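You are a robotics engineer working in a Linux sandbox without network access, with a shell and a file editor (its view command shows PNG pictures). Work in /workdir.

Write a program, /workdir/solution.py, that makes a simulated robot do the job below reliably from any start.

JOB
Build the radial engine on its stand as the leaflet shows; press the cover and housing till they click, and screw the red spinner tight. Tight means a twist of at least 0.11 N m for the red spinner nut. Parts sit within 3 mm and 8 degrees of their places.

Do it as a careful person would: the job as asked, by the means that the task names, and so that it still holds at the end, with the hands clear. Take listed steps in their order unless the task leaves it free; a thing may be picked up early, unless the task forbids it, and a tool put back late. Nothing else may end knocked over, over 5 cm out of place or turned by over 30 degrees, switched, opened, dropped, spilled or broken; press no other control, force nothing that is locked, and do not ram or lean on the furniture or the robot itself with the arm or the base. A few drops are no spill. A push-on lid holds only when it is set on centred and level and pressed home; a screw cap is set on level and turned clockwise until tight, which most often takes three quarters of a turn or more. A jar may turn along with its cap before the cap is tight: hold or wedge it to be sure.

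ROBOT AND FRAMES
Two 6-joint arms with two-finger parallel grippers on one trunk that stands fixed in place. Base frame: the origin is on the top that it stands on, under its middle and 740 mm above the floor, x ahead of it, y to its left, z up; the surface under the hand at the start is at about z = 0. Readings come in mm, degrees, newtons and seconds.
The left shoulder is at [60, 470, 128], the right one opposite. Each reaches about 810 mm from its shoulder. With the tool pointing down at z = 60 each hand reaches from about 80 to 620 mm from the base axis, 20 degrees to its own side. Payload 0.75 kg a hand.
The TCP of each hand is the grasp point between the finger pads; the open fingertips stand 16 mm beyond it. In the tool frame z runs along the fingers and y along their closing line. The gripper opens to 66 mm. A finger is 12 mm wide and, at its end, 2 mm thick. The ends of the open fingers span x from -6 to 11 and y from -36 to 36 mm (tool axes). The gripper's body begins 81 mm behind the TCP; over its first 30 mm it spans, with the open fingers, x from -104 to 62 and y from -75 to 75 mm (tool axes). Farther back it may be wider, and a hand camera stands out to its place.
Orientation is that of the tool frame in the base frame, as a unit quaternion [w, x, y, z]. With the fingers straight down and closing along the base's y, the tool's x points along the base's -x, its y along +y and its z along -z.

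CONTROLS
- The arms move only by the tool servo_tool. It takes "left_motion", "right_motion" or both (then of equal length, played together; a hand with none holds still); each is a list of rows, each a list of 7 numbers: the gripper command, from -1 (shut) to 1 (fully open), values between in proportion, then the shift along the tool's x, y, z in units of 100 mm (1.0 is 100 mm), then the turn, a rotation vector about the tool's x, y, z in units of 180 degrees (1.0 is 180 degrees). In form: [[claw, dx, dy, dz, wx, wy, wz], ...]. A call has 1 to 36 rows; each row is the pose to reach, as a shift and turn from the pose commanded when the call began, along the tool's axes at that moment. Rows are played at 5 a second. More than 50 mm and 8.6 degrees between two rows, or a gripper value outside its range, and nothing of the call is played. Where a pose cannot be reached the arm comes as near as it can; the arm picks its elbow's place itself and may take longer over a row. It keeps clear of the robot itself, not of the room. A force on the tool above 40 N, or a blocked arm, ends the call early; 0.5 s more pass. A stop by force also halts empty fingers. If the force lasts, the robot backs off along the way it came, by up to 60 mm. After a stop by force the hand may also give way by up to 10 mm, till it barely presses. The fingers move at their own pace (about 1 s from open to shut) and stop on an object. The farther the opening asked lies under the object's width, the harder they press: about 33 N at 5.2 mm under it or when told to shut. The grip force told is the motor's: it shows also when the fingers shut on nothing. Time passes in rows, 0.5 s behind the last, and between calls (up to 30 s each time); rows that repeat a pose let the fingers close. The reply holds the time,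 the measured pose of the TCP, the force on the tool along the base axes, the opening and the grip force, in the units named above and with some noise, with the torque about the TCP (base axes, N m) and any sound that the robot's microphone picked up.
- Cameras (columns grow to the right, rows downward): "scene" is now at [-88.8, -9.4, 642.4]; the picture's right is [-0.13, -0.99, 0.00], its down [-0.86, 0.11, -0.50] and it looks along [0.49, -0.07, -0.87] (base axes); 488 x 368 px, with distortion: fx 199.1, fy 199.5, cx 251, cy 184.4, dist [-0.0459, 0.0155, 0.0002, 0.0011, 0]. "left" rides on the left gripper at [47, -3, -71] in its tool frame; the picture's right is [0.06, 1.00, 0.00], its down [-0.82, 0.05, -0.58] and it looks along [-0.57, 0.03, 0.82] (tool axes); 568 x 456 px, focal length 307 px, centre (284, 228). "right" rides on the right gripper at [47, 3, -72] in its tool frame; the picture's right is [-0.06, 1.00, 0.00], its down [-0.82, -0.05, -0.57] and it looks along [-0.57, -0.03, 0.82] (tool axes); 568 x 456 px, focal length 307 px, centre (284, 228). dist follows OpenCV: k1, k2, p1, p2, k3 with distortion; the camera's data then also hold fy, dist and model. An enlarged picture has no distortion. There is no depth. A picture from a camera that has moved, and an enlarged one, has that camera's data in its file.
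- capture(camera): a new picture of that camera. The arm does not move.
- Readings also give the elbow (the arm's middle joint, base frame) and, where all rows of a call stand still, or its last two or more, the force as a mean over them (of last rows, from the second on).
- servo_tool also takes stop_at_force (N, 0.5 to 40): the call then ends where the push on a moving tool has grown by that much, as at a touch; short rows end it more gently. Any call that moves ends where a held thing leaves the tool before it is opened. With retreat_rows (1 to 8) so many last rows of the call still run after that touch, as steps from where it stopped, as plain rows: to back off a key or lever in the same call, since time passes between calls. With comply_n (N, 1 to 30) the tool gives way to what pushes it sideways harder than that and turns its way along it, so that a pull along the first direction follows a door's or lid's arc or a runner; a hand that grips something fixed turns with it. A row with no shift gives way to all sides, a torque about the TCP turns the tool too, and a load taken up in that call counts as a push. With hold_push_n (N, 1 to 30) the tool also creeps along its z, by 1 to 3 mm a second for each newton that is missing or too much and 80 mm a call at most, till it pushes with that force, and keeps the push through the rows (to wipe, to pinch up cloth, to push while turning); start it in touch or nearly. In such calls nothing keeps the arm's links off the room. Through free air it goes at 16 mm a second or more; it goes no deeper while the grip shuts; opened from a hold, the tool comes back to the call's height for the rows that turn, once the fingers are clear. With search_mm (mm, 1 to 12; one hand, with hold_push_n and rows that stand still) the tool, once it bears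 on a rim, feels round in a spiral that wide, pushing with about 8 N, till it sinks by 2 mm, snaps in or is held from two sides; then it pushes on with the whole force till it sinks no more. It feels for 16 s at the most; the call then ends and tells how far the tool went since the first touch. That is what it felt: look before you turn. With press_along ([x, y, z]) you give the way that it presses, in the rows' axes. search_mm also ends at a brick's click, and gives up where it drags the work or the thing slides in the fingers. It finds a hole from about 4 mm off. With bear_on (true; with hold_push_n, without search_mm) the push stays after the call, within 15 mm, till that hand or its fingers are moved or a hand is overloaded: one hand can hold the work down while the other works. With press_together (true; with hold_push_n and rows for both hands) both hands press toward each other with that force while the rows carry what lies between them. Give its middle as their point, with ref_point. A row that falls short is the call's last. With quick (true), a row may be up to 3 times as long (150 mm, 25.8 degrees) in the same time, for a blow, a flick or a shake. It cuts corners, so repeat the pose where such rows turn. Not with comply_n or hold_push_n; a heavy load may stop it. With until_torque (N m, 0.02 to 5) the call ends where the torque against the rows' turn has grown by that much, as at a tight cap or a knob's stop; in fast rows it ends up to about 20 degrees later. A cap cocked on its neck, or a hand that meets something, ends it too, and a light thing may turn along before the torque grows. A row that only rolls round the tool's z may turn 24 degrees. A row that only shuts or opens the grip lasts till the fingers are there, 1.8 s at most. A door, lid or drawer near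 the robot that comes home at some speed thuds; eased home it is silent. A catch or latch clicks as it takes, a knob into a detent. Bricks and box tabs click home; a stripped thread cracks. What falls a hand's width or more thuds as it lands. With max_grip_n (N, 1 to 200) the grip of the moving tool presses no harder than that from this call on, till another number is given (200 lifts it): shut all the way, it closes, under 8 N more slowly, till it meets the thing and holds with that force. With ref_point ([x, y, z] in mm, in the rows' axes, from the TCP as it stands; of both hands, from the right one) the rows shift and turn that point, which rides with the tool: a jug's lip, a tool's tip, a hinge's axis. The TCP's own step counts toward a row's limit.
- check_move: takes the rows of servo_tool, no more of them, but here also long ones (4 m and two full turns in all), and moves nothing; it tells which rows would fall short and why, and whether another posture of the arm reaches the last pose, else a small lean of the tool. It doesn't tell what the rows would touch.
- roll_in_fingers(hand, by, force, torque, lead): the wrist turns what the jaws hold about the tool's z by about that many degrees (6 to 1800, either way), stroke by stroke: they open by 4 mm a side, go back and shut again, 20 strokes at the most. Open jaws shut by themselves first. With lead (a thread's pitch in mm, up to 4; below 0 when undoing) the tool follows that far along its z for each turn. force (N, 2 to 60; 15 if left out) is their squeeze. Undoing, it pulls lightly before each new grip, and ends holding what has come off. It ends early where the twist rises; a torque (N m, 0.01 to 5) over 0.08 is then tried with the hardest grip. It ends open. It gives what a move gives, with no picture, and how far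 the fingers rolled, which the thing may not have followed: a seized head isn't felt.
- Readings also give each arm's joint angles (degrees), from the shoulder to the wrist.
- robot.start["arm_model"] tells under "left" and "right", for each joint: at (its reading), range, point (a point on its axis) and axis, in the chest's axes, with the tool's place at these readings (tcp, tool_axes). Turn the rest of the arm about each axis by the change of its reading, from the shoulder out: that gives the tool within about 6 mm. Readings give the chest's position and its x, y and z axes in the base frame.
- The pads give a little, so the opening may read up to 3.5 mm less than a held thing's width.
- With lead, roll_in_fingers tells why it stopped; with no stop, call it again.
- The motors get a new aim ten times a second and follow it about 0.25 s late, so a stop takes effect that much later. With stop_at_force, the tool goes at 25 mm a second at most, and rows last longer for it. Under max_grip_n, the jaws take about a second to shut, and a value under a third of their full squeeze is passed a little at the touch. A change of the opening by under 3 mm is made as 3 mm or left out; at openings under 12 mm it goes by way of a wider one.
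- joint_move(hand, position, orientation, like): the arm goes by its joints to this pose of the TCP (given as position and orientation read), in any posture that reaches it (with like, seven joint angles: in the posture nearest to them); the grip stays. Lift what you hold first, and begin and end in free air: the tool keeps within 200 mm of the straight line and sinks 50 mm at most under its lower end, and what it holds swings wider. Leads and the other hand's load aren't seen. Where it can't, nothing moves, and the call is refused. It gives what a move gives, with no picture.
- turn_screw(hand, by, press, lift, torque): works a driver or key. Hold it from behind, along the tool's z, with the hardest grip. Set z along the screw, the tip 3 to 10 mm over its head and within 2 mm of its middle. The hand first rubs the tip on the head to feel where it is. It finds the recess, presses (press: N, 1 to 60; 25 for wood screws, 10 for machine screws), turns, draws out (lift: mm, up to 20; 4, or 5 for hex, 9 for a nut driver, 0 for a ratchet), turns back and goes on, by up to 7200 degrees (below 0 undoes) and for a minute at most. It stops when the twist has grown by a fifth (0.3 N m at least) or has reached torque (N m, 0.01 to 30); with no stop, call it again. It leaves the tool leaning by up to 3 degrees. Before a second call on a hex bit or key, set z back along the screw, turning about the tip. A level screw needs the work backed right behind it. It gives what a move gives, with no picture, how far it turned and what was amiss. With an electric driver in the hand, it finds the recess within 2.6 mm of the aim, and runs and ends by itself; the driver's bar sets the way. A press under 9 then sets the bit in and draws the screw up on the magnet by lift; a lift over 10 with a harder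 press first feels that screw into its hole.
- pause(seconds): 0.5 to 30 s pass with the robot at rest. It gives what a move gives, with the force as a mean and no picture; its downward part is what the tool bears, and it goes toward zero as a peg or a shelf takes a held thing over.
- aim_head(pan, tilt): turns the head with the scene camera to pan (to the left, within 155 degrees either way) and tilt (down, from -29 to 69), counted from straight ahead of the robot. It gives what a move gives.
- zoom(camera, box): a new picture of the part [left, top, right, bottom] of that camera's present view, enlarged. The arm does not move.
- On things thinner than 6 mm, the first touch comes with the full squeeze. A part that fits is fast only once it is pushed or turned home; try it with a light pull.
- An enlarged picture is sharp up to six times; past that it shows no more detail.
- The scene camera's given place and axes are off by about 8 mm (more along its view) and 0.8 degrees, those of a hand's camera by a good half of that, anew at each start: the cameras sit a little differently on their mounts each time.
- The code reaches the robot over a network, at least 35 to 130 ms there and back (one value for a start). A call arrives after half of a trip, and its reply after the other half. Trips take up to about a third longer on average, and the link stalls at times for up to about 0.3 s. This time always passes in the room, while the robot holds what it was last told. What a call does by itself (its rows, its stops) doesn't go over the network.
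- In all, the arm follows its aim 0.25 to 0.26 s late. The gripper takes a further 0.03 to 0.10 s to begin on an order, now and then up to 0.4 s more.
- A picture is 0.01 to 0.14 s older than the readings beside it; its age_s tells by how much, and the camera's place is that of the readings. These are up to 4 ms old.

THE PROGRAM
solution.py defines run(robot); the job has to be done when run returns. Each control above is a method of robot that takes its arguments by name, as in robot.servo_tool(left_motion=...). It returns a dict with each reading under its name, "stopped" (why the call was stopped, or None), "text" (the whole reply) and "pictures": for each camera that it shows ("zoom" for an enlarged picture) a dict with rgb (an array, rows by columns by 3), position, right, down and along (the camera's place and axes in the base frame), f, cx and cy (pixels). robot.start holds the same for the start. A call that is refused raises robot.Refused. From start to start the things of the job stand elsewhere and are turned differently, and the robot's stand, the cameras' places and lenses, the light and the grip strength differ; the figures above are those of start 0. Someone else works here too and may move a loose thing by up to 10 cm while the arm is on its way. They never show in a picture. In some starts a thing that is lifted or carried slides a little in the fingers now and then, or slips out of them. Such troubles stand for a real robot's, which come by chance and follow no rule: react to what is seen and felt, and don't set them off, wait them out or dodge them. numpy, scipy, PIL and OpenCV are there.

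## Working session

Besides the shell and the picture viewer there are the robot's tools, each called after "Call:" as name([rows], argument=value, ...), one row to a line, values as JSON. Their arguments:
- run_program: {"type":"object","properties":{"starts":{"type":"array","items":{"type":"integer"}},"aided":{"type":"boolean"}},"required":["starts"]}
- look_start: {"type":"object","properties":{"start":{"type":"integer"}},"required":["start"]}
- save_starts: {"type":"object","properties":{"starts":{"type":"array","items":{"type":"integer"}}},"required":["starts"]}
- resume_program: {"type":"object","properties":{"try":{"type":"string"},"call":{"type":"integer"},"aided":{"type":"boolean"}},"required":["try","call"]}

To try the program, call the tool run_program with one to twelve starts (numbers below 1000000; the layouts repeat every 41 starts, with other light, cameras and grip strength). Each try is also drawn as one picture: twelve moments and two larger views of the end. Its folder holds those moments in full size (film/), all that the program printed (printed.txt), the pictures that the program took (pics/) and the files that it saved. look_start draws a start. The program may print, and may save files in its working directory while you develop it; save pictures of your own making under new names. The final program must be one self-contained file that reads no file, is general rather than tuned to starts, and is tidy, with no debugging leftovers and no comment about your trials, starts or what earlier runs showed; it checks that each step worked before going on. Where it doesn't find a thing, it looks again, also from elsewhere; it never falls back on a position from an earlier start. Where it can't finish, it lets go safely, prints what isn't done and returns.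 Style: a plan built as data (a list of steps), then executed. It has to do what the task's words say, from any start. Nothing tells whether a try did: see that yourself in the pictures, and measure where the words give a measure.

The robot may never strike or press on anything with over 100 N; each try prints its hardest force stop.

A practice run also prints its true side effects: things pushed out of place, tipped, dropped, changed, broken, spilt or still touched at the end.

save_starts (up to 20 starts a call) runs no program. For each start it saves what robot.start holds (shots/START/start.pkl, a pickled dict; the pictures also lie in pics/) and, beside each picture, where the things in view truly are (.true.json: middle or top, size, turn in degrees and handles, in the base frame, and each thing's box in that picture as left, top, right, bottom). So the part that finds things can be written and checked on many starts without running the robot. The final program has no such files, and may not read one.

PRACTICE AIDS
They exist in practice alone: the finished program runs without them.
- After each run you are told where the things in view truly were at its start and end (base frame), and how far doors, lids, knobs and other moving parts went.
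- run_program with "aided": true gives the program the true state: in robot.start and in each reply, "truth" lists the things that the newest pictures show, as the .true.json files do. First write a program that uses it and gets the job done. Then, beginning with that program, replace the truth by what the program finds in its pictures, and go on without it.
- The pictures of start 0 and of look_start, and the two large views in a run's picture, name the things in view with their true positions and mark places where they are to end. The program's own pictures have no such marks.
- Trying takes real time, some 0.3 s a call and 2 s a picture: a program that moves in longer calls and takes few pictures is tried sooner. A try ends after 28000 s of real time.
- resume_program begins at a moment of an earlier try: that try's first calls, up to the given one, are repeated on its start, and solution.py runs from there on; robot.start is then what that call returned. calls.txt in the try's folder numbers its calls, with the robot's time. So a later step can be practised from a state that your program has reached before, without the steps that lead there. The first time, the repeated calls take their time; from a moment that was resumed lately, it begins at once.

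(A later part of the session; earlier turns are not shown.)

```bash
cd /workdir && ls -la src dev && wc -l src/*.py && cat mk.sh; cat src/a_poses.py src/b_shapes.py src/c_models.py
```

```text
dev:
total 256
drwxr-xr-x 3 agent agent 4096 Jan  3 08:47 .
drwxr-xr-x 8 agent agent 4096 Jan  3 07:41 ..
-rw-r--r-- 1 agent agent 1278 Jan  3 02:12 an5.py
-rw-r--r-- 1 agent agent 1453 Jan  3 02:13 an5b.py
-rw-r--r-- 1 agent agent 1163 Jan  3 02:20 an5c.py
-rw-r--r-- 1 agent agent 1293 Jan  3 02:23 an5d.py
-rw-r--r-- 1 agent agent 1021 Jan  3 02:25 an5e.py
-rw-r--r-- 1 agent agent  789 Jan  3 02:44 an8.py
-rw-r--r-- 1 agent agent  599 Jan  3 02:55 an8b.py
-rw-r--r-- 1 agent agent  922 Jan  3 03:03 an8c.py
-rw-r--r-- 1 agent agent 1270 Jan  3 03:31 an9.py
-rw-r--r-- 1 agent agent 5646 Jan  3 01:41 base.py
-rw-r--r-- 1 agent agent 3441 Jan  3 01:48 bundle.py
-rw-r--r-- 1 agent agent 1520 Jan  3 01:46 cal003.py
-rw-r--r-- 1 agent agent 6286 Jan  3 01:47 cams003.pkl
-rw-r--r-- 1 agent agent 4657 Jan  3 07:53 common.py
-rw-r--r-- 1 agent agent 1735 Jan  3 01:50 cyl.pkl
-rw-r--r-- 1 agent agent 1052 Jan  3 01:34 e1.py
-rw-r--r-- 1 agent agent 2164 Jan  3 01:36 e2.py
-rw-r--r-- 1 agent agent 1196 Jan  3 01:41 e3.py
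-rw-r--r-- 1 agent agent 1004 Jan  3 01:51 e4.py
-rw-r--r-- 1 agent agent 1216 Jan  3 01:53 e5.py
-rw-r--r-- 1 agent agent 1913 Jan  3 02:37 fit2.py
-rw-r--r-- 1 agent agent 1560 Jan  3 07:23 fit3.py
-rw-r--r-- 1 agent agent 1799 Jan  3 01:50 fit_cyl.py
-rw-r--r-- 1 agent agent 2652 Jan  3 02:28 fit_fing.py
-rw-r--r-- 1 agent agent 1746 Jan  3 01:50 fit_rest.py
-rw-r--r-- 1 agent agent 1297 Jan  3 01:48 fit_stand.py
-rw-r--r-- 1 agent agent  519 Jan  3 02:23 fix_true.py
-rw-r--r-- 1 agent agent 9534 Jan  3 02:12 geo.py
-rw-r--r-- 1 agent agent 3117 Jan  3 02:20 gridcal.py
-rw-r--r-- 1 agent agent 2940 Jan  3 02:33 lib.py
-rw-r--r-- 1 agent agent  688 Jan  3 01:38 mont.py
-rw-r--r-- 1 agent agent 8302 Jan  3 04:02 old_e_arm.py
drwxr-xr-x 2 agent agent 4096 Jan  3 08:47 src_v1
-rw-r--r-- 1 agent agent 2071 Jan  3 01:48 stand.pkl
-rw-r--r-- 1 agent agent  512 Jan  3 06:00 t1.py
-rw-r--r-- 1 agent agent  832 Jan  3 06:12 t2.py
-rw-r--r-- 1 agent agent  551 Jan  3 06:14 t3.py
-rw-r--r-- 1 agent agent  698 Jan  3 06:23 t4.py
-rw-r--r-- 1 agent agent  511 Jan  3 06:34 t5.py
-rw-r--r-- 1 agent agent  709 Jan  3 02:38 t_mount.py
-rw-r--r-- 1 agent agent  538 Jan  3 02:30 v1.py
-rw-r--r-- 1 agent agent  371 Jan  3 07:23 v2.py
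-rw-r--r-- 1 agent agent  964 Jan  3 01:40 vis.py
-rw-r--r-- 1 agent agent 2335 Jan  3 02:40 x1.py
-rw-r--r-- 1 agent agent  395 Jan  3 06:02 x10.py
-rw-r--r-- 1 agent agent  805 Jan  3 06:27 x11.py
-rw-r--r-- 1 agent agent 1004 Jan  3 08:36 x12.py
-rw-r--r-- 1 agent agent  962 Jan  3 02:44 x2.py
-rw-r--r-- 1 agent agent  741 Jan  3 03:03 x3.py
-rw-r--r-- 1 agent agent 1439 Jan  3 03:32 x4.py
-rw-r--r-- 1 agent agent 1170 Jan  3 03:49 x5.py
-rw-r--r-- 1 agent agent 2998 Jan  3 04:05 x6.py
-rw-r--r-- 1 agent agent 1295 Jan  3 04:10 x7.py
-rw-r--r-- 1 agent agent  884 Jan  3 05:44 x8.py
-rw-r--r-- 1 agent agent 1530 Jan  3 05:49 x9.py

src:
total 84
drwxr-xr-x 2 agent agent  4096 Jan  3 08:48 .
drwxr-xr-x 8 agent agent  4096 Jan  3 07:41 ..
-rw-r--r-- 1 agent agent  2036 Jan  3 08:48 a_poses.py
-rw-r--r-- 1 agent agent  3317 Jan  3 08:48 b_shapes.py
-rw-r--r-- 1 agent agent  3269 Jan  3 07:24 c_models.py
-rw-r--r-- 1 agent agent 10422 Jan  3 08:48 d_match.py
-rw-r--r-- 1 agent agent 11087 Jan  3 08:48 e_arm.py
-rw-r--r-- 1 agent agent  4208 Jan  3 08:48 f_parts.py
-rw-r--r-- 1 agent agent 25066 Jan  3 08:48 h_job.py
-rw-r--r-- 1 agent agent  1483 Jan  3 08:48 y_plan.py
   93 src/a_poses.py
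   90 src/b_shapes.py
   62 src/c_models.py
  192 src/d_match.py
  219 src/e_arm.py
   94 src/f_parts.py
  477 src/h_job.py
   43 src/y_plan.py
 1270 total
#!/bin/bash
cd /workdir; cat src/[a-y]_*.py dev/common.py "$@" > solution.py
"""Builds the radial engine.

Lengths are in mm and angles in degrees; a pose is a 4 x 4 matrix. Parts are found with the scene camera,
and then located closely by fitting wire models to the edges in the hand cameras' pictures. Each arm first
calibrates itself on its fingertips and on the stand, and homes in on a place by repeating the same stroke.
"""
import re
from collections import Counter
from dataclasses import dataclass

import cv2
import numpy as np
from scipy.optimize import least_squares, linear_sum_assignment
from scipy.spatial import cKDTree
from scipy.spatial.transform import Rotation


class Trouble(Exception):
    """A step did not work out."""


# ---------------------------------------------------------------- poses

def unit(v):
    return v / np.maximum(np.linalg.norm(v, axis=-1, keepdims=True), 1e-9)


def pose(R=None, p=(0, 0, 0)):
    T = np.eye(4)
    if R is not None:
        T[:3, :3] = R
    T[:3, 3] = p
    return T


def shift(*p):
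    return pose(p=p)


def up(height):
    return shift(0, 0, height)


def twist(x):
    """The pose of three shifts and a rotation vector."""
    return pose(cv2.Rodrigues(np.radians(np.array(x[3:], float)))[0], x[:3])


def untwist(T):
    return np.r_[T[:3, 3], Rotation.from_matrix(T[:3, :3]).as_rotvec(degrees=True)]


def turn(axis, angle):
    return twist(np.eye(6)[3 + 'xyz'.index(axis)] * angle)


def inv(T):
    return np.linalg.inv(T)


def apply(T, points):
    return np.asarray(points, float) @ T[:3, :3].T + T[:3, 3]


def squared_up(axes):
    u, _, vt = np.linalg.svd(np.array(axes, float).T)
    return u @ vt


def heading(T):
    return np.degrees(np.arctan2(T[..., 1, 0] - T[..., 0, 1], T[..., 0, 0] + T[..., 1, 1]))


def lean(T):
    return np.degrees(np.arccos(np.clip(T[..., 2, 2], -1, 1)))


def levelled(T, z):
    return shift(*T[:2, 3], z) @ turn('z', heading(T))


def apart(A, B):
    return np.linalg.norm(A[:3, 3] - B[:3, 3])


def first(items):
    return items[0]


def pairs(items):
    return zip(items[:-1], items[1:])


# ---------------------------------------------------------------- wire models

class Shape:
    """Triangles that hide things, and edges (two ends and the normals of the two faces that meet there)."""

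    def __init__(self, tris, edges):
        self.tris, self.edges = tris, edges

    def __add__(self, other):
        return Shape(np.concatenate([self.tris, other.tris]), np.concatenate([self.edges, other.edges]))

    def __radd__(self, _):
        return self

    def at(self, T):
        edges = self.edges @ T[:3, :3].T
        edges[:, :2] += T[:3, 3]
        return Shape(apply(T, self.tris), edges)

    def around(self, n):
        return sum(self.at(turn('z', 360 / n * k)) for k in range(n))

    def blind(self):
        return Shape(self.tris, self.edges[:0])

    def points(self):
        corners = np.concatenate([self.tris.reshape(-1, 3), self.tris.mean(1)])
        return corners[np.unique(np.round(corners / 4), axis=0, return_index=True)[1]]


NOTHING = Shape(np.zeros((0, 3, 3)), np.zeros((0, 4, 3)))


def loft(rings, caps=True):
    a = np.array(rings, float)
    b = np.roll(a, -1, 1)
    sides = unit(np.cross(b[1:] - a[:-1], a[1:] - b[:-1]))
    tris = [np.stack([a[:-1], b[:-1], b[1:]], 2), np.stack([a[:-1], b[1:], a[1:]], 2)]
    ends = [sides[0], sides[-1]]
    for k, sign in ((0, -1), (-1, 1)) if caps else ():
        mid = np.broadcast_to(a[k].mean(0), a[k].shape)
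        ends[k] = np.broadcast_to(sign * unit(np.cross(a[k] - mid, b[k] - mid).sum(0)), mid.shape)
        tris.append(np.stack([a[k], b[k], mid][::sign], 1))
    faces = np.concatenate([ends[0][None], sides, ends[1][None]])
    edges = [np.stack([a, b, faces[:-1], faces[1:]], 2), np.stack([a[:-1], a[1:], np.roll(sides, 1, 1), sides], 2)]
    return Shape(np.concatenate([t.reshape(-1, 3, 3) for t in tris]),
                 np.concatenate([e.reshape(-1, 4, 3) for e in edges]))


def prism(corners, z0, z1):
    return loft([[(x, y, z) for x, y in corners] for z in (z0, z1)])


def lathe(profile, n=32, caps=True):
    a = np.arange(n) * 2 * np.pi / n
    return loft([np.c_[r * np.cos(a), r * np.sin(a), np.full(n, z)] for r, z in profile], caps)


def rectangle(x0, x1, y0, y1, z):
    return [(x0, y0, z), (x1, y0, z), (x1, y1, z), (x0, y1, z)]


def box(x0, x1, y0, y1, z0, z1):
    return loft([rectangle(x0, x1, y0, y1, z) for z in (z0, z1)])


def chamfered(x0, x1, y0, y1, z0, z1, c):
    def ring(z, inset, cut):
        l, r, f, b = x0 + inset, x1 - inset, y0 + inset, y1 - inset
        return [(l + cut, f, z), (r - cut, f, z), (r, f + cut, z), (r, b - cut, z),
                (r - cut, b, z), (l + cut, b, z), (l, b - cut, z), (l, f + cut, z)]
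    return loft([ring(z0, c, .05), ring(z0 + c, 0, c), ring(z1 - c, 0, c), ring(z1, c, .05)])


def rod(a, b, r):
    d = np.subtract(b, a)
    R = Rotation.align_vectors([d], [[0, 0, 1]])[0].as_matrix()
    return lathe([(r, 0), (r, np.linalg.norm(d))], 12).at(pose(R, a))


def repeated(corners, n):
    """The corners of one sector, repeated all round."""
    flat = np.c_[corners, np.zeros(len(corners))]
    return np.concatenate([apply(turn('z', 360 / n * k), flat)[:, :2] for k in range(n)])


def cog(n, root, tip, wide, narrow, z0, z1):
    return prism(repeated([(root, -wide), (tip, -narrow), (tip, narrow), (root, wide)], n), z0, z1)


def stand_model():
    slot = [(33.77, 11.2), (38.27, 11.2), (38.27, 7.95), (44.65, 7.95)]
    sector = [(x, -y) for x, y in slot[::-1]] + slot + [(41.2, 19.84)]
    case = prism(repeated(sector, 7), 45, 66.6) + lathe([(45.6, 40.9), (45.6, 45)], 48)
    boss = loft([rectangle(-h, h, -h, h, z) for h, z in ((9.94, 66.6), (9.94, 72.2), (8.54, 74))])
    ring = lathe([(82.9 + 3.3 * np.cos(a), 38.2 + 3.3 * np.sin(a)) for a in np.arange(13) * np.pi / 6], 56, False)
    spokes = (box(77, 89, -7.9, 7.9, 36, 44) + rod((20, 0, 23), (77, 0, 36.4), 2.33)).around(7)
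    return case + boss + ring + spokes + lathe([(65, 5), (65, 13.9)], 48)


def cylinder_model(finned=True):
    """Its flange is toward -x, its head toward +x."""
    barrel = lathe([(r, x) for r in [7.5 if finned else 10.9] for x in (-15.7, 13.9)], 16).blind()
    if finned:
        barrel += sum(lathe([(10.9, x), (10.9, x + 1.43)], 24) for x in -15.67 + 2.9 * np.arange(10))
    ends = box(-28, -24, -11, 11, 0, 21.6) + box(-24, -15.7, -7.54, 7.54, 2, 19.1)
    ends += chamfered(13.9, 28, -11, 11, 0, 22.1, 1.63)
    valves = sum(chamfered(15.9, 27, 6 * s - 3.43, 6 * s + 3.43, 21.1, 25.1, 1)
                 + rod((-14.2, 3.1 * s, 21.3), (15.9, 6 * s, 23.3), .9) for s in (1, -1))
    return barrel.at(up(11.07) @ turn('y', 90)) + ends + valves


def cover_model():
    """Its pins stand on its x and y axes, square with the socket underneath."""
    dish = lathe([(45, 0), (45, 7.2), (40.96, 10.8), (35.45, 10.8), (35.45, 15.56), (32.93, 15.56), (32.93, 10.8)], 48)
    sun = cog(16, 9.62, 11.17, 1.28, .55, 10.8, 24.65).at(turn('z', 7.3))
    return dish + sun + lathe([(2.53, 10.8), (2.53, 18.7), (1.43, 20.8)], 14).at(shift(21.5, 0, 0)).around(4)


def gear_model():
    return cog(14, 8, 9.45, 1.22, .62, 0, 12.6) + lathe([(2.8, 12.6), (2.8, 12.62)], 20)


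def housing_model():
    return lathe([(39.3, 0), (39.3, 15.4), (32, 22.5), (25, 26.4), (19, 28.6), (12.94, 29.65), (12.94, 41.5),
                  (3.94, 41.5), (3.94, 60.85), (2.95, 62.4)], 48)


def propeller_model():
    def section(x, chord):
        a, outward = np.arange(12) * np.pi / 6, (x - 12) / 102
        flat = np.c_[np.zeros(12), chord * np.cos(a), (2.7 - 1.4 * outward) * np.sin(a)]
        return apply(shift(x, 0, 6.9) @ turn('x', 36 - 26 * outward), flat)
    chords = {12: 6, 25: 8.4, 40: 10.3, 55: 11.9, 70: 11.2, 85: 10.4, 100: 8, 108: 6, 113.5: 2.4}
    blade = loft([section(x, chord) for x, chord in chords.items()])
    return lathe([(12.95, 0), (12.95, 14)]) + lathe([(4.42, 14), (4.42, 14.02)], 20) + blade.around(2)


def spinner_model():
    return lathe([(14, 0), (14, 11.74)]) + lathe([(14, 11.74), (13.06, 16.54), (11, 21.34), (8.34, 26.14), (3.02, 30.94)])


def fingers(width):
    """Both fingers, in the frame of the fingertips; only the edges near the tips are true to shape."""
    def finger(length):
        return loft([rectangle(-5 - .357 * d, 5 + .196 * d, -.14 + .103 * d, 1.48 + .453 * d, -d) for d in (length, 0)])
    root = finger(80) + box(-40, 16, 9, 80, -80, -48)
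    one = (Shape(root.tris, finger(38).edges[finger(38).edges[:, :2, 2].max(1) > -1])).at(shift(0, width / 2, 0))
    mirror = np.array([1, -1, 1])
    return one + Shape(one.tris[:, ::-1] * mirror, one.edges * mirror)
```

```bash
cd /workdir && cat src/d_match.py src/e_arm.py
```

```text
# ---------------------------------------------------------------- fitting models to pictures

FAIR, GOOD = .5, .64    # shares of an outline that the edges in a picture meet


def sample(image, uv):
    uv = (uv - .5).astype(np.float32)
    return cv2.remap(image, uv[..., 0], uv[..., 1], cv2.INTER_LINEAR, borderMode=cv2.BORDER_REPLICATE)


def hidden(points, tris):
    """Which points (camera frame) lie behind one of the triangles."""
    a, b, c = tris.transpose(1, 0, 2)
    n = np.cross(b - a, c - a)
    depth = (n * a).sum(1)
    a, b, c, n, depth = (x[depth < -1e-6].astype(np.float32) for x in (a, b, c, n, depth))
    walls = [np.cross(u, v).T for u, v in ((a, b), (b, c), (c, a))]
    near = (points - .25 * unit(points)).astype(np.float32)
    out = np.zeros(len(points), bool)
    for k in range(0, len(points), 64):
        p = near[k:k + 64]
        inside = np.maximum(np.maximum(p @ walls[0], p @ walls[1]), p @ walls[2]) <= 0
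        out[k:k + 64] = (inside & (p @ n.T < depth)).any(1)
    return out


class Picture:
    """A picture with its lens and its edges. Poses in here are those of shapes in the camera's frame."""

    def __init__(self, data):
        self.rgb, self.f = data['rgb'], float(data['f'])
        self.centre = np.array([data['cx'], data['cy']], float)
        self.size = np.array(self.rgb.shape[1::-1])
        self.camera = pose(squared_up([data['right'], data['down'], data['along']]), data['position'])
        self.smooth = cv2.GaussianBlur(self.rgb.astype(np.float32), (0, 0), .9)
        self.gx, self.gy = (cv2.Sobel(self.smooth, -1, *d, ksize=3) / 8 for d in ((1, 0), (0, 1)))
        self.power = (self.gx ** 2 + self.gy ** 2).sum(2)
        self.grain = 1.6 * np.sqrt(np.percentile(self.power[::3, ::3], 40))
        self.maps = {}

    def project(self, points):
        return points[..., :2] / points[..., 2:] * self.f + self.centre

    def shows(self, points, margin=3):
        uv = self.project(points)
        return (points[..., 2] > 15) & ((uv > margin) & (uv < self.size - margin)).all(-1)

    def outline(self, shape, T, cover=None, gap=5.):
        """Points on the edges that can be seen, and the edges' directions (both in the shape's frame)."""
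        a, b, n1, n2 = shape.edges.transpose(1, 0, 2)
        view = inv(T)[:3, 3] - (a + b) / 2
        s1, s2 = (n1 * view).sum(1), (n2 * view).sum(1)
        keep = (s1 * s2 < 0) | ((s1 > 0) & ((n1 * n2).sum(1) < .8))
        keep &= (apply(T, a)[:, 2] > 15) & (apply(T, b)[:, 2] > 15)
        a, b = a[keep], b[keep]
        length = np.linalg.norm(self.project(apply(T, a)) - self.project(apply(T, b)), axis=1)
        ends = np.r_[0, np.cumsum(length)]
        along = np.arange(gap / 2, ends[-1], gap)
        k = np.searchsorted(ends, along) - 1
        margin = np.clip(2 / length[k], 0, .5)
        points = a[k] + (b - a)[k] * np.clip((along - ends[k]) / length[k], margin, 1 - margin)[:, None]
        seen = self.shows(apply(T, points))
        tris = apply(T, shape.tris)
        seen[seen] = ~hidden(apply(T, points[seen]), tris if cover is None else np.concatenate([tris, cover.tris]))
        return points[seen], unit(b - a)[k[seen]]

    def normals(self, T, points, directions):
        uv = self.project(apply(T, points))
        t = unit(self.project(apply(T, points + .1 * directions)) - uv)
        return uv, np.c_[-t[:, 1], t[:, 0]]

    def crossings(self, uv, n, reach):
        """Along each normal: where edges that run the same way cross it, and how clear they are (0 to 1)."""
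        steps = np.arange(-reach - 1, reach + 1.1)
        t = np.c_[n[:, 1], -n[:, 0]][:, None]
        at = uv[:, None] + n[:, None] * steps[:, None]
        gx, gy, colour = (sum(sample(g, at + t * k) for k in (-1.5, 0, 1.5)) / 3
                          for g in (self.gx, self.gy, self.smooth))
        across = np.linalg.norm(gx * n[:, None, :1] + gy * n[:, None, 1:], axis=2)
        along = np.linalg.norm(gx * t[..., :1] + gy * t[..., 1:], axis=2)
        l, m, r = across[:, :-2], across[:, 1:-1], across[:, 2:]
        peak = (m > l) & (m >= r) & (along[:, 1:-1] < .6 * m)
        where = steps[1:-1] + np.where(peak, .5 * (l - r) / np.minimum(l - 2 * m + r, -1e-6), 0)
        return where, peak * m ** 2 / (m ** 2 + (self.grain + .015 * colour[:, 1:-1].mean(2)) ** 2)

    def nearness(self, blur):
        """For eight directions, how much more of such an edge lies near each pixel than round about."""
        if blur not in self.maps:
            clear = self.power / (self.power + (1.5 * self.grain + .03 * self.smooth.mean(2)) ** 2)
            c = (self.gx ** 2 - self.gy ** 2).sum(2) / (self.power + 1e-6)
            s = 2 * (self.gx * self.gy).sum(2) / (self.power + 1e-6)
            maps = []
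            for a in np.arange(8) * np.pi / 4:
                m = np.clip(2 * clear * (c * np.cos(a) + s * np.sin(a) - .5), 0, 1).astype(np.float32)
                m = cv2.GaussianBlur(cv2.dilate(m, np.ones((blur, blur))), (0, 0), .5 * blur)
                maps.append(m - .5 * cv2.blur(m, (6 * blur + 9,) * 2))
            self.maps[blur] = np.array(maps)
        return self.maps[blur]

    def directions(self, T, points, directions):
        uv, n = self.normals(T, points, directions)
        return uv.astype(int), np.round(np.arctan2(n[:, 1], n[:, 0]) * 8 / np.pi).astype(int) % 8

    def slide(self, shape, T, radius, cover=None, blur=3, gap=4.):
        """Slides the outline over the picture by up to radius pixels; gives the best score and its pose."""
        points, directions = self.outline(shape, T, cover, gap)
        if len(points) < 12:
            return -1., T
        uv, ways = self.directions(T, points, directions)
        r = int(radius)
        low, high = uv.min(0) - r, uv.max(0) + r + 1
        inner = self.nearness(blur)[:, max(low[1], 0):high[1], max(low[0], 0):high[0]]
        maps = np.pad(inner, [(0, 0)] + [(max(-low[k], 0), max(high[k] - self.size[k], 0)) for k in (1, 0)])
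        score = sum(maps[k, v:v + 2 * r + 1, u:u + 2 * r + 1] for k, (u, v) in zip(ways, uv - uv.min(0)))
        dv, du = np.array(np.unravel_index(score.argmax(), score.shape)) - r
        mid = apply(T, points.mean(0))
        moved = mid + np.array([du, dv, 0]) * mid[2] / self.f
        return float(score.max()) / len(points), twist(np.r_[0, 0, 0, np.degrees(np.cross(unit(mid), unit(moved)))]) @ T

    def sweep(self, shape, T, angles, radius, cover=None, blur=3):
        """Slides the outline in each of these headings; gives the best score and its pose."""
        return max((self.slide(shape, T @ turn('z', a), radius, cover, blur) for a in angles), key=first)

    def search(self, shape, T, spread, cover=None, blurs=(9, 9, 5, 5, 3, 3), count=1200, seed=0):
        """Tries a cloud of poses round T and draws it in on those that match best; gives the score and pose."""
        rng = np.random.default_rng(seed)
        spread = np.array(spread, float)
        cloud = rng.normal(size=(count, 6)) * spread
        best, top = np.zeros(6), -1.
        for k, blur in enumerate(blurs):
            if k % 2 == 0:
                points, directions = self.outline(shape, T @ twist(best), cover)
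                if len(points) < 12:
                    return -1., T
                some = rng.permutation(len(points))[:260]
                points, ways = points[some], self.directions(T @ twist(best), points[some], directions[some])[1]
            R = T[:3, :3] @ Rotation.from_rotvec(cloud[:, 3:], degrees=True).as_matrix()
            uv = self.project(points @ R.transpose(0, 2, 1) + apply(T, cloud[:, None, :3]))
            u, v = np.clip(uv, 0, self.size - 1).astype(int).transpose(2, 0, 1)
            score = self.nearness(blur)[ways, v, u].mean(1) - .004 * ((cloud / spread) ** 2).sum(1)
            elite = cloud[np.argsort(-score)[:count // 30]]
            best, top = elite[0], score.max()
            a, b, c = elite[rng.integers(len(elite), size=(3, count))]
            cloud = a + (b - c) * rng.uniform(.1, .7, (count, 1)) + .02 * spread * rng.normal(size=(count, 6))
            cloud[:len(elite)] = elite
        return float(top), T @ twist(best)


def refine(pictures, shape, T, spread, cover=None, prior=None, reaches=(5, 3, 2)):
    """Draws the outline onto the pictures' edges; gives the share of it that is met, and the pose."""
    prior = T if prior is None else prior
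    weight = np.diag(1 / np.square(np.array(spread, float)))
    met = []
    for reach in reaches:
        found = []
        for picture in pictures:
            points, directions = picture.outline(shape, T, cover)
            if len(points) > 3:
                r = max(2, int(reach * np.sqrt(picture.f / pictures[0].f)))
                uv, n = picture.normals(T, points, directions)
                found.append((picture, points, uv, n, r, *picture.crossings(uv, n, r)))
        if not found:
            return 0., T
        for step in range(5):
            H, g, met = weight.copy(), -weight @ untwist(inv(prior) @ T), []
            for picture, points, uv, n, r, where, clear in found:
                at = apply(T, points)
                miss = where - ((picture.project(at) - uv) * n).sum(1)[:, None]
                sigma = max(.7, .6 * r * .7 ** step)
                w = clear * np.exp(-.5 * (miss / sigma) ** 2)
                w /= (w.sum(1, keepdims=True) + .3) * (1 + sigma) ** 2
                d = np.c_[n, -(n * at[:, :2]).sum(1) / at[:, 2]] * picture.f / at[:, 2:] @ T[:3, :3]
                J = np.c_[d, np.radians(np.cross(points, d))]
                H += J.T @ (J * w.sum(1)[:, None])
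                g += J.T @ (w * miss).sum(1)
                met.append((clear * (np.abs(miss) < 1.3)).max(1))
            T = T @ twist(np.linalg.solve(H, g))
    return float(np.concatenate(met).mean()), T


def match(pictures, shape, T, spread, give, cover=None, tries=6):
    """Searches round T, ever more widely, until the outline is well met; gives the best share and its pose."""
    found = [refine(pictures, shape, T, give, cover)]
    for k in range(tries):
        start = T @ twist(np.random.default_rng(k).normal(size=6) * spread * (k > 1))
        rough = pictures[-(k % 2)].search(shape, start, np.multiply(spread, 1 + k // 2 / 2), cover, seed=k)[1]
        found.append(refine(pictures, shape, rough, give, cover))
        if max(fit[0] for fit in found) > GOOD:
            break
    return max(found, key=first)


# ---------------------------------------------------------------- the arms

TIPS = shift(3.5, 0, 16)
DOWN = turn('x', 180)
JOINTS = [0, 1, 3, 4, 5, 6]
SAG = np.array([0, -.7, -.2, 0, 0, 0])
SHOULDER = np.eye(6)[1]
RUN_UP = np.array([.9, -2.4, -1.4, .9, 1.3, 1])


def reading(reply, side):
    w, x, y, z = reply[side + '_orientation']
    return pose(Rotation.from_quat([x, y, z, w]).as_matrix(), reply[side + '_position'])


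def enlarge(robot, camera, whole, point, radius):
    """An enlarged picture round a point that is given in the camera's frame."""
    half = whole.size / whole.size[1] * np.clip(radius * whole.f / point[2], whole.size[1] / 12, whole.size[1] / 2.2)
    centre = np.clip(whole.project(point), half, whole.size - half)
    return Picture(robot.zoom(camera=camera, box=np.r_[centre - half, centre + half].tolist())['pictures']['zoom'])


class Arm:
    """One arm. Its poses are those of the fingertips; q holds the joint angles as the motors read them."""

    def __init__(self, robot, side):
        self.robot, self.side, self.sign = robot, side, 1 if side == 'left' else -1
        model, chest = robot.start['arm_model'][side], np.array(robot.start['chest position'])
        self.zero = np.array(model['at'])[JOINTS]
        self.low, self.high = np.array(model['range'])[JOINTS].T
        self.points = np.array(model['point'])[JOINTS] + chest
        self.axes = unit(np.array(model['axis'])[JOINTS])
        self.hinges = np.zeros((6, 4, 4))
        self.hinges[:, :3, :3] = np.cross(np.eye(3), self.axes[:, None])
        self.hinges[:, :3, 3] = np.cross(self.points, self.axes)
        self.tool = pose(squared_up(model['tool_axes']), model['tcp'] + chest)
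        self.bias, self.base, self.sightings = np.zeros(6), np.zeros(3), []
        self.spin = np.sign(self.axes[5] @ self.tool[:3, 2])
        self.heard, self.load = Counter(), None
        self.read(robot.start)
        self.mount = inv(reading(robot.start, side) @ TIPS) @ Picture(robot.start['pictures'][side]).camera
        self.rough_mount = self.mount
        self.opening, self.trim = 66., SAG.copy()
        self.aim = self.forward(self.q + SAG)

    def forward(self, q, jacobian=False):
        angles = np.radians(q - self.zero)[..., None, None]
        turns = np.eye(4) + np.sin(angles) * self.hinges + (1 - np.cos(angles)) * (self.hinges @ self.hinges)
        links = [np.eye(4)]
        for k in range(6):
            links.append(links[-1] @ turns[..., k, :, :])
        T = links[-1] @ self.tool
        if not jacobian:
            return T
        links = np.stack(links[1:], -3)[..., :3, :]
        axes = (links[..., :3] @ self.axes[..., None])[..., 0]
        points = (links[..., :3] @ self.points[..., None])[..., 0] + links[..., 3]
        return T, np.concatenate([np.cross(axes, T[..., None, :3, 3] - points), 200 * axes], -1)

    def inverse(self, T, q, low=-np.inf, high=np.inf):
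        """Joint angles near q for poses of the tool, and by how much they miss them."""
        for _ in range(20):
            now, J = self.forward(q, True)
            turning = np.cross(now[..., :3, :3], T[..., :3, :3], axis=-2).sum(-1)
            miss = np.concatenate([(T - now)[..., :3, 3], 100 * turning], -1)
            for _ in range(2):
                step = np.degrees(np.linalg.solve(J @ J.swapaxes(-1, -2) + 20 * np.eye(6), J @ miss[..., None]))[..., 0]
                J = J * ~((q <= low) & (step < 0) | (q >= high) & (step > 0))[..., None]
            last, q = q, np.clip(q + step * 25 / np.maximum(np.abs(step).max(-1, keepdims=True), 25), low, high)
            if np.abs(q - last).max() < .002:
                break
        return q, np.linalg.norm(miss, axis=-1)

    def tips(self, q=None):
        return shift(*self.base) @ self.forward((self.q if q is None else q) + self.bias) @ TIPS

    def camera(self):
        return self.tips() @ self.mount

    def joints_for(self, T, near=None):
        """The usual postures for poses (or those near a given posture), and by how much they miss the poses."""
        T = shift(*-self.base) @ T @ inv(TIPS)
        if near is None:
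            x, y = np.moveaxis(T[..., :2, 3] - 200 * T[..., :2, 2] - self.points[0, :2], -1, 0)
            near = np.zeros(x.shape + (6,)) + [0, 10, 80, 0, 90, 0]
            near[..., 0] = np.degrees(np.arctan2(y, x)) * self.axes[0, 2]
            near[..., 5] = heading(inv(self.forward(near)) @ T) * self.spin
            near = near - self.bias
        low = np.maximum(self.low + 3, [-180, -180, 20, -180, 12, -180])
        q, miss = self.inverse(T, near + self.bias, low + self.bias, self.high - 3 + self.bias)
        return q - self.bias, miss

    def strain(self, T):
        """How awkward poses are for this arm: about 0 for easy ones, over 50 for those out of reach."""
        q, miss = self.joints_for(T)
        room = np.minimum(q - self.low, self.high - q).min(-1)
        lacks = [(50 - q[..., 2]) / 12, (40 - q[..., 4]) / 12, (np.abs(q[..., 3]) - 25) / 25, (16 - room) / 4]
        return (np.maximum(lacks, 0) ** 2).sum(0) + (miss > .5) * (50 + miss)

    def viewpoint(self, point, distance, way=0, slant=0):
        """A pose from which the camera sees a point, slanted as far as the arm needs to reach it."""
        x, y = point[:2] - self.points[0, :2]
        sight = apply(self.mount, unit(np.array([0, -.25, 1])) * distance)
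        poses = np.array([shift(*point) @ turn('z', np.degrees(np.arctan2(y, x))) @ turn('y', -slant - more)
                          @ turn('z', 180 + way) @ DOWN @ shift(*-sight) for more in range(0, 40, 4)])
        return poses[np.argmin(self.strain(poses) + .3 * np.arange(len(poses)))]

    def read(self, reply):
        self.q = self.inverse(reading(reply, self.side), np.array(reply[self.side + '_joint angles'])[JOINTS])[0]
        self.width = reply[self.side + '_grip_width']
        self.torque = reply[self.side + '_moment'][2]
        self.reply = reply
        self.heard.update(re.findall(r'\w+', ' '.join(re.findall('heard:(.*)', reply.get('text') or ''))))

    def send(self, aims, **options):
        """Plays commanded poses of the tool; tells whether all of them were played."""
        for k in range(0, len(aims), 36):
            rows = np.array([np.r_[self.opening / 33 - 1, untwist(inv(self.aim) @ aim) / np.repeat([100, 180], 3)]
                             for aim in aims[k:k + 36]])
            self.read(self.robot.servo_tool(**{self.side + '_motion': rows.tolist()}, **options))
            self.aim = aims[k:k + 36][-1]
            if self.reply['stopped'] or 'out of reach' in self.reply['text']:
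                self.aim = self.forward(self.q)
                return False
        return True

    def wish(self):
        """The posture that the arm was last told to take."""
        return self.inverse(self.aim, self.q)[0] - self.trim

    def follow(self, postures, pace=36.):
        """Goes through postures at an even pace."""
        path = np.array([self.wish(), *postures]) + self.trim
        path = np.concatenate([np.linspace(a, b, 8, endpoint=False) for a, b in pairs(path)] + [path[-1:]])
        steps = np.array([untwist(inv(a) @ b) for a, b in pairs(self.forward(path))])
        rows = np.maximum(np.linalg.norm(steps[:, :3], axis=1) / pace, np.linalg.norm(steps[:, 3:], axis=1) / 7.5)
        rows = np.r_[0, np.cumsum(rows + 1e-6)]
        at = np.linspace(0, rows[-1], int(rows[-1]) + 2)[1:]
        return self.send(self.forward(np.transpose([np.interp(at, rows, joint) for joint in path.T])))

    def glide(self, q):
        """A smooth move to a posture nearby; gives what is still missing."""
        self.aim = self.forward(q + self.trim)
        x, y, z, w = Rotation.from_matrix(self.aim[:3, :3]).as_quat()
        self.read(self.robot.joint_move(hand=self.side, position=self.aim[:3, 3].tolist(), orientation=[w, x, y, z],
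                                        like=np.insert(q, 2, 0).tolist()))
        return q - self.q

    def step(self, T):
        return self.glide(self.joints_for(T, self.q)[0])

    def stroke(self, q):
        """Comes down on a posture so that every joint runs through its friction, always the same way."""
        self.glide(q + RUN_UP)
        return self.glide(q)

    def swung(self, q, z):
        """The posture in which the shoulder alone has brought the fingertips to a height."""
        for _ in range(2):
            here, below = self.tips(np.array([q, q + SHOULDER]))[:, 2, 3]
            q = q + SHOULDER * (z - here) / (below - here)
        return q

    def sink(self, depth):
        """Goes on down by the shoulder alone, so that the other joints stay put in their friction."""
        self.glide(self.swung(self.wish(), self.tips(self.wish())[2, 3] - depth))

    def rise(self, height):
        """Goes up by the shoulder alone, by at least about this height."""
        self.glide(self.swung(self.wish(), self.tips()[2, 3] + height) - 2 * SHOULDER)

    def relax(self):
        self.glide(self.q)

    def roll(self, angle, pace, **options):
        """Turns the wrist clockwise, as seen from above; tells whether it got all the way."""
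        angles = np.linspace(0, angle, int(abs(angle) / pace) + 2)[1:]
        return self.send([self.aim @ turn('z', a) for a in angles], **options)

    def room_to_roll(self, way=1):
        return way * (160 - way * self.spin * self.q[5])

    def push(self, force):
        self.send([self.aim] * 9, hold_push_n=force, press_along=(-self.tips()[2, :3]).tolist())

    def grip(self, opening, **options):
        self.opening = opening
        return self.send([self.aim] * 3, **options)

    def look(self, *spots):
        """A whole picture, and an enlarged one for each spot (a point and a radius round it)."""
        pictures = [Picture(self.robot.capture(camera=self.side)['pictures'][self.side])]
        for point, radius in spots:
            pictures.append(enlarge(self.robot, self.side, pictures[0], apply(inv(self.camera()), point), radius))
        return pictures

    def own_fingers(self):
        return fingers(self.width).at(inv(self.mount))

    def holding(self, kind=None):
        return abs(self.width + 1.5 - (kind or self.load.kind).width) < 3.5

    def carried(self):
        """The pose of the part in the fingers."""
        return self.tips() @ self.load.pose

    def calibrate(self, seen, stand):
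        """Takes one more sighting of the stand and works out by how much the readings are off."""
        self.sightings.append((self.q, seen))

        def misfit(x):
            self.bias, self.base, self.mount = x[:6], x[6:9], twist(x[9:]) @ self.rough_mount
            misses = [untwist(inv(stand) @ self.tips(q) @ self.mount @ T) for q, T in self.sightings]
            return np.r_[(misses / np.repeat([.4, .12], 3)).ravel(),
                         x / [2, 1.5, 1.5, 3, 3, 3, 10, 10, 3, .3, .2, .4, .4, .4, .4]]
        start = np.r_[self.bias, self.base, untwist(self.mount @ inv(self.rough_mount))]
        misfit(start + least_squares(lambda change: misfit(start + change), np.zeros(15), loss='soft_l1').x)
```

```bash
cd /workdir && cat src/f_parts.py src/y_plan.py dev/common.py
```

```text
# ---------------------------------------------------------------- the parts and the ways to hold them

BOARD = 5.
STAND = stand_model()
BACKDROP = np.array([(170 + .65 * z, y, z) for z in range(20, 280, 20) for y in range(-270, 280, 20)])


@dataclass(eq=False)
class Kind:
    name: str
    shape: Shape
    plain: Shape    # what is counted on of it, once it is fitted
    seats: list     # its places, in the stand's frame
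    ways: int       # in how many headings it fits a place
    depth: float    # how far it slides down into its place
    slack: float    # how far off its place it still finds its way in
    hold: tuple     # where the fingertips go
    width: float
    headings: range
    tilts: tuple = (-26, -18, -10, 0, 10, 18, 26)
    key: tuple = (0, 0, 0)    # the point of it that has to find the way in
    proud: float = 0    # how far it stands proud until it is pressed home

    def __post_init__(self):
        self.points = self.shape.points()
        self.height, self.radius = self.points[:, 2].max(), np.hypot(*self.points[:, :2].T).max()
        self.middle = np.array([0, 0, self.height / 2])
        self.rock = np.degrees(2 / np.abs(self.points[:, 1::-1]).max(0))
        self.turns = np.array([turn('z', 360 / self.ways * k) for k in range(self.ways)])
        self.grasps = np.array([turn('z', way) @ shift(*self.hold) @ turn('y', tilt) @ DOWN
                                for way in self.headings for tilt in self.tilts])


def circle(n, radius, z):
    return [turn('z', 360 / n * k) @ shift(radius, 0, z) for k in range(n)]


CYLINDER = Kind('cylinder', cylinder_model(), cylinder_model(False), circle(7, 62, 45), 1, 21.6, .35,
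                (3, 0, 5), 21.8, range(0, 360, 180), key=(-26, 0, 0))
COVER = Kind('cover', cover_model(), cover_model(), [up(67.4)], 4, 6.6, .7,
             (0, 0, 14.5), 22.3, range(45, 360, 90), proud=1.2)
GEAR = Kind('gear', gear_model(), lathe([(9.4, 0), (9.4, 12.6)], 12).blind(), circle(4, 21.5, 79), 24, 9.2, .7,
            (0, 0, 5.5), 18.9, range(0, 360, 15))
HOUSING = Kind('housing', housing_model(), housing_model(), [up(79.2)], 12, 3.8, .7,
               (0, 0, 33), 25.9, range(0, 360, 30), proud=1.2)
PROPELLER = Kind('propeller', propeller_model(), propeller_model().blind(), [up(120.7) @ turn('z', 90)], 2, 21, .7,
                 (0, 0, 4), 26, range(0, 360, 180))
SPINNER = Kind('spinner', spinner_model(), spinner_model().blind(), [up(134.7)], 12, 7, .5,
               (TIPS[0, 3], 0, 3), 28, range(0, 360, 30), tilts=(0,))
KINDS = [CYLINDER, COVER, GEAR, HOUSING, PROPELLER, SPINNER]


@dataclass(eq=False)
class Part:
    kind: Kind
    pose: np.ndarray

    def points(self):
        return apply(self.pose, self.kind.points)

    def middle(self):
        return apply(self.pose, self.kind.middle)

    def grasps(self):
        return self.pose @ turn('z', -heading(self.pose) * (self.kind.ways > 4)) @ self.kind.grasps


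def clearance(T, points, width, opening):
    """For poses of the fingertips: about how far the nearest of the points keeps from the gripper."""
    T = np.asarray(T, np.float32)
    offset = points - T[..., :3, 3].reshape(-1, 3).mean(0)
    near = (np.hypot(*offset[:, :2].T) < np.where(offset[:, 2] > 15, 200, 65)) & (offset[:, 2] > -14)
    points = np.r_[points[near], [[0, 0, -999]]].astype(np.float32)
    x, y, z = np.moveaxis((points - T[..., None, :3, 3]) @ T[..., :3, :3], -1, 0)
    y = np.abs(y)
    solids = [(x - 5 + .2 * z, .36 * z - 5 - x, y - opening / 2 - 1.5 + .46 * z, width / 2 - y, z),
              (x - 20, -28 - x, y - opening / 2 - 45, width / 2 - y, z + 42),
              (x - 68, -x, y - 30, z + 70),
              (x - 60, -108 - x, y - 76, z + 95)]
    return np.min([np.max(sides, 0).min(-1) for sides in solids], 0)


def shortfall(room, wanted):
    return (np.clip(wanted - room, 0, 14) / 1.5) ** 2


def off_the_board(T, opening):
    """Draws poses of the fingertips back until both fingers keep above the board."""
    lowest = T[..., 2, 3] - 5 * np.abs(T[..., 2, 0]) - (opening / 2 + 1.5) * np.abs(T[..., 2, 1])
    T = T.copy()
    T[..., :3, 3] += T[..., :3, 2] * (np.maximum(BOARD + 1.5 - lowest, 0) / T[..., 2, 2])[..., None]
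    return T




# ---------------------------------------------------------------- the plan

PLAN = [
    ('find the stand and the parts', Job.survey),
    ('calibrate the right arm', Job.calibrate, 'right'),
    ('calibrate the left arm', Job.calibrate, 'left'),
    *[(f'fit cylinder {n}', Job.fit, CYLINDER, n) for n in range(1, 8)],
    ('set the cover on', Job.fit, COVER, 1),
    ('press the cover till it clicks', Job.press, COVER),
    *[(f'fit gear {n}', Job.fit, GEAR, n) for n in range(1, 5)],
    ('set the housing on', Job.fit, HOUSING, 1),
    ('press the housing till it clicks', Job.press, HOUSING),
    ('put the propeller on', Job.fit, PROPELLER, 1),
    ('start the spinner on its thread', Job.fit, SPINNER, 1),
    ('screw the spinner tight', Job.screw),
    ('make sure that both catches still hold', Job.press, HOUSING),
    ('set the propeller straight', Job.square_propeller),
    ('take the hands away', Job.park),
]


def succeeds(job, action, *arguments):
    try:
        action(job, *arguments)
    except (Trouble, job.robot.Refused) as trouble:
        print(f'Trouble: {trouble}.')
        return False
    return True


def run(robot):
    job = Job(robot)
    for k, (_, *step) in enumerate(PLAN):
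        for _ in range(6):
            if succeeds(job, *step):
                break
            succeeds(job, Job.recover)
        else:
            print('Not done:', '; '.join(name for name, *_ in PLAN[k:]))
            return
    print('The engine is built.')
import pickle,time,os,sys,functools
np.set_printoptions(precision=2,suppress=True,linewidth=200)
def draw(pic,shape,T,cover=None,scale=1,col=(0,255,0),im=None,gamma=.7):
    if im is None:
        im=cv2.resize(pic.rgb,None,fx=scale,fy=scale,interpolation=cv2.INTER_CUBIC); im=(255*(im/255.)**gamma).astype(np.uint8)
    if shape is None: return im
    P,D=pic.outline(shape,T,cover,gap=5/scale)
    for u in pic.project(apply(T,P))*scale: cv2.circle(im,(int(u[0]*8-4),int(u[1]*8-4)),4,col,-1,cv2.LINE_AA,3)
    return im
CALLS=[0]; LAST={}
def _name(shape):
    for k in KINDS:
        if shape is k.shape: return k.name
    return 'fingers' if len(shape.tris)<100 else 'stand'
_refine=refine
def refine(pictures,shape,T,spread,cover=None,*a,**k):
    share,T1=_refine(pictures,shape,T,spread,cover,*a,**k)
    who=sys._getframe(1).f_code.co_name
    if who=='match': who=sys._getframe(2).f_code.co_name
    if who not in QUIET:
        print(f'   [{CALLS[0]}] {who} {_name(shape)} {share:.2f}')
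        if LAST.get('pic') is not pictures[0]: LAST.update(pic=pictures[0],ims=[draw(p,None,None) for p in pictures],n=0)
        for p,im in zip(pictures,LAST['ims']): draw(p,shape,T1,cover,1,((0,255,0),(255,0,255),(0,255,255))[LAST['n']%3],im)
        LAST['n']+=1; cv2.imwrite(f'd{CALLS[0]:04d}.jpg',np.hstack([cv2.resize(i,tuple(pictures[0].size)) for i in LAST['ims']])[:,:,::-1],[1,80])
    return share,T1
QUIET=['detect','verify']
class Spy:
    def __init__(s,robot): s.r=robot; s.start=robot.start; s.Refused=robot.Refused; s.truth=robot.start.get('truth')
    def __getattr__(s,n):
        def call(**k):
            CALLS[0]+=1; rep=getattr(s.r,n)(**k)
            if rep.get('truth') and n=='capture': s.truth=rep['truth']
            odd=[l for l in rep['text'].split('\n') if l and not l.startswith(('left_','right_','chest','head','t:','left joints','right joints'))] if n not in('capture','zoom') else []
            if odd: print(f'   [{CALLS[0]}] {n} SAYS',odd)
            return rep
        return call
def trace(cls,name,fmt=None):
    f=getattr(cls,name)
    @functools.wraps(f)
    def g(self,*a,**k):
        r=f(self,*a,**k); fmt(self,a,r); return r
    setattr(cls,name,g)
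def _mv(name):
    def f(arm,a,r):
        fr=sys._getframe(2); L=fr.f_locals
        if 'miss' in L and callable(L['miss']): print(f'   [{CALLS[0]}] {name} miss',L['miss'](),'F',arm.force)
        elif VERBOSE: print(f'   [{CALLS[0]}] {name} {fr.f_code.co_name}',untwist(inv(a[0])@arm.tips()),arm.trim)
    return f
VERBOSE=False
trace(Arm,'step',_mv('step'))
trace(Arm,'grip',lambda arm,a,r: print(f'   [{CALLS[0]}] grip',a,arm.width))
trace(Job,'choose',lambda j,a,r: print(f'[{CALLS[0]}] t={r[2].reply["t"]} CHOOSE',a[0].name,untwist(r[0].pose),'seat',round(float(heading(r[1]))),r[2].side,'grasp',a[0].headings[r[3]//len(a[0].tilts)],a[0].tilts[r[3]%len(a[0].tilts)],'cost',round(r[4],1)))
trace(Job,'in_hand',lambda j,a,r: print('   held',untwist(inv(r)@DOWN),'change',untwist(inv(a[2])@r)))
trace(Job,'see_both',lambda j,a,r: print('   both: stand',untwist(j.stand),'rel',untwist(inv(j.stand@a[3]@shift(*a[1].key))@a[0].tips()@r@shift(*a[1].key))-[0,0,a[1].depth,0,0,0]))
trace(Job,'calibrate',lambda j,a,r: print('   calibrated',a,j.arms[a[0]].bias,j.arms[a[0]].base,untwist(j.arms[a[0]].mount@inv(j.arms[a[0]].rough_mount))))
NAMES={'finned cylinder':CYLINDER,'planet gear':GEAR,'crankcase cover':COVER,'blue gear housing':HOUSING,'wooden propeller':PROPELLER,'red spinner nut':SPINNER}
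def true_parts(truth):
    out=[]
    for t in truth:
        if t['name'] in NAMES:
            k=NAMES[t['name']]; out.append(Part(k,shift(*t['centre'])@turn('z',t['yaw'])@up(-t['size'][2]/2)))
    return out
def save(name,job):
    st={k:v for k,v in job.__dict__.items() if k not in('robot','arms','busy','loose','fitted','engine')}
    arms={s:{k:v for k,v in a.__dict__.items() if k not in('robot','reply')} for s,a in job.arms.items()}
    pickle.dump((st,arms,[a.side for a in job.busy],[(p.kind.name,p.pose) for p in job.loose],[(p.kind.name,p.pose) for p in job.fitted],CALLS[0]),open(f'{name}_{CALLS[0]}.pkl','wb'))
def load(robot,path):
    st,arms,busy,loose,fitted,CALLS[0]=pickle.load(open(path,'rb')); job=Job.__new__(Job); job.__dict__.update(st); job.robot=robot; job.arms={}
    for s,d in arms.items():
        a=job.arms[s]=Arm.__new__(Arm); a.__dict__.update(d); a.robot=robot; a.reply=robot.start
    K={k.name:k for k in KINDS}; job.busy=[job.arms[s] for s in busy]; job.loose=[Part(K[n],T) for n,T in loose]; job.fitted=[Part(K[n],T) for n,T in fitted]
    job.engine=sum([STAND]+[p.kind.plain.at(p.pose) for p in job.fitted]); return job
```

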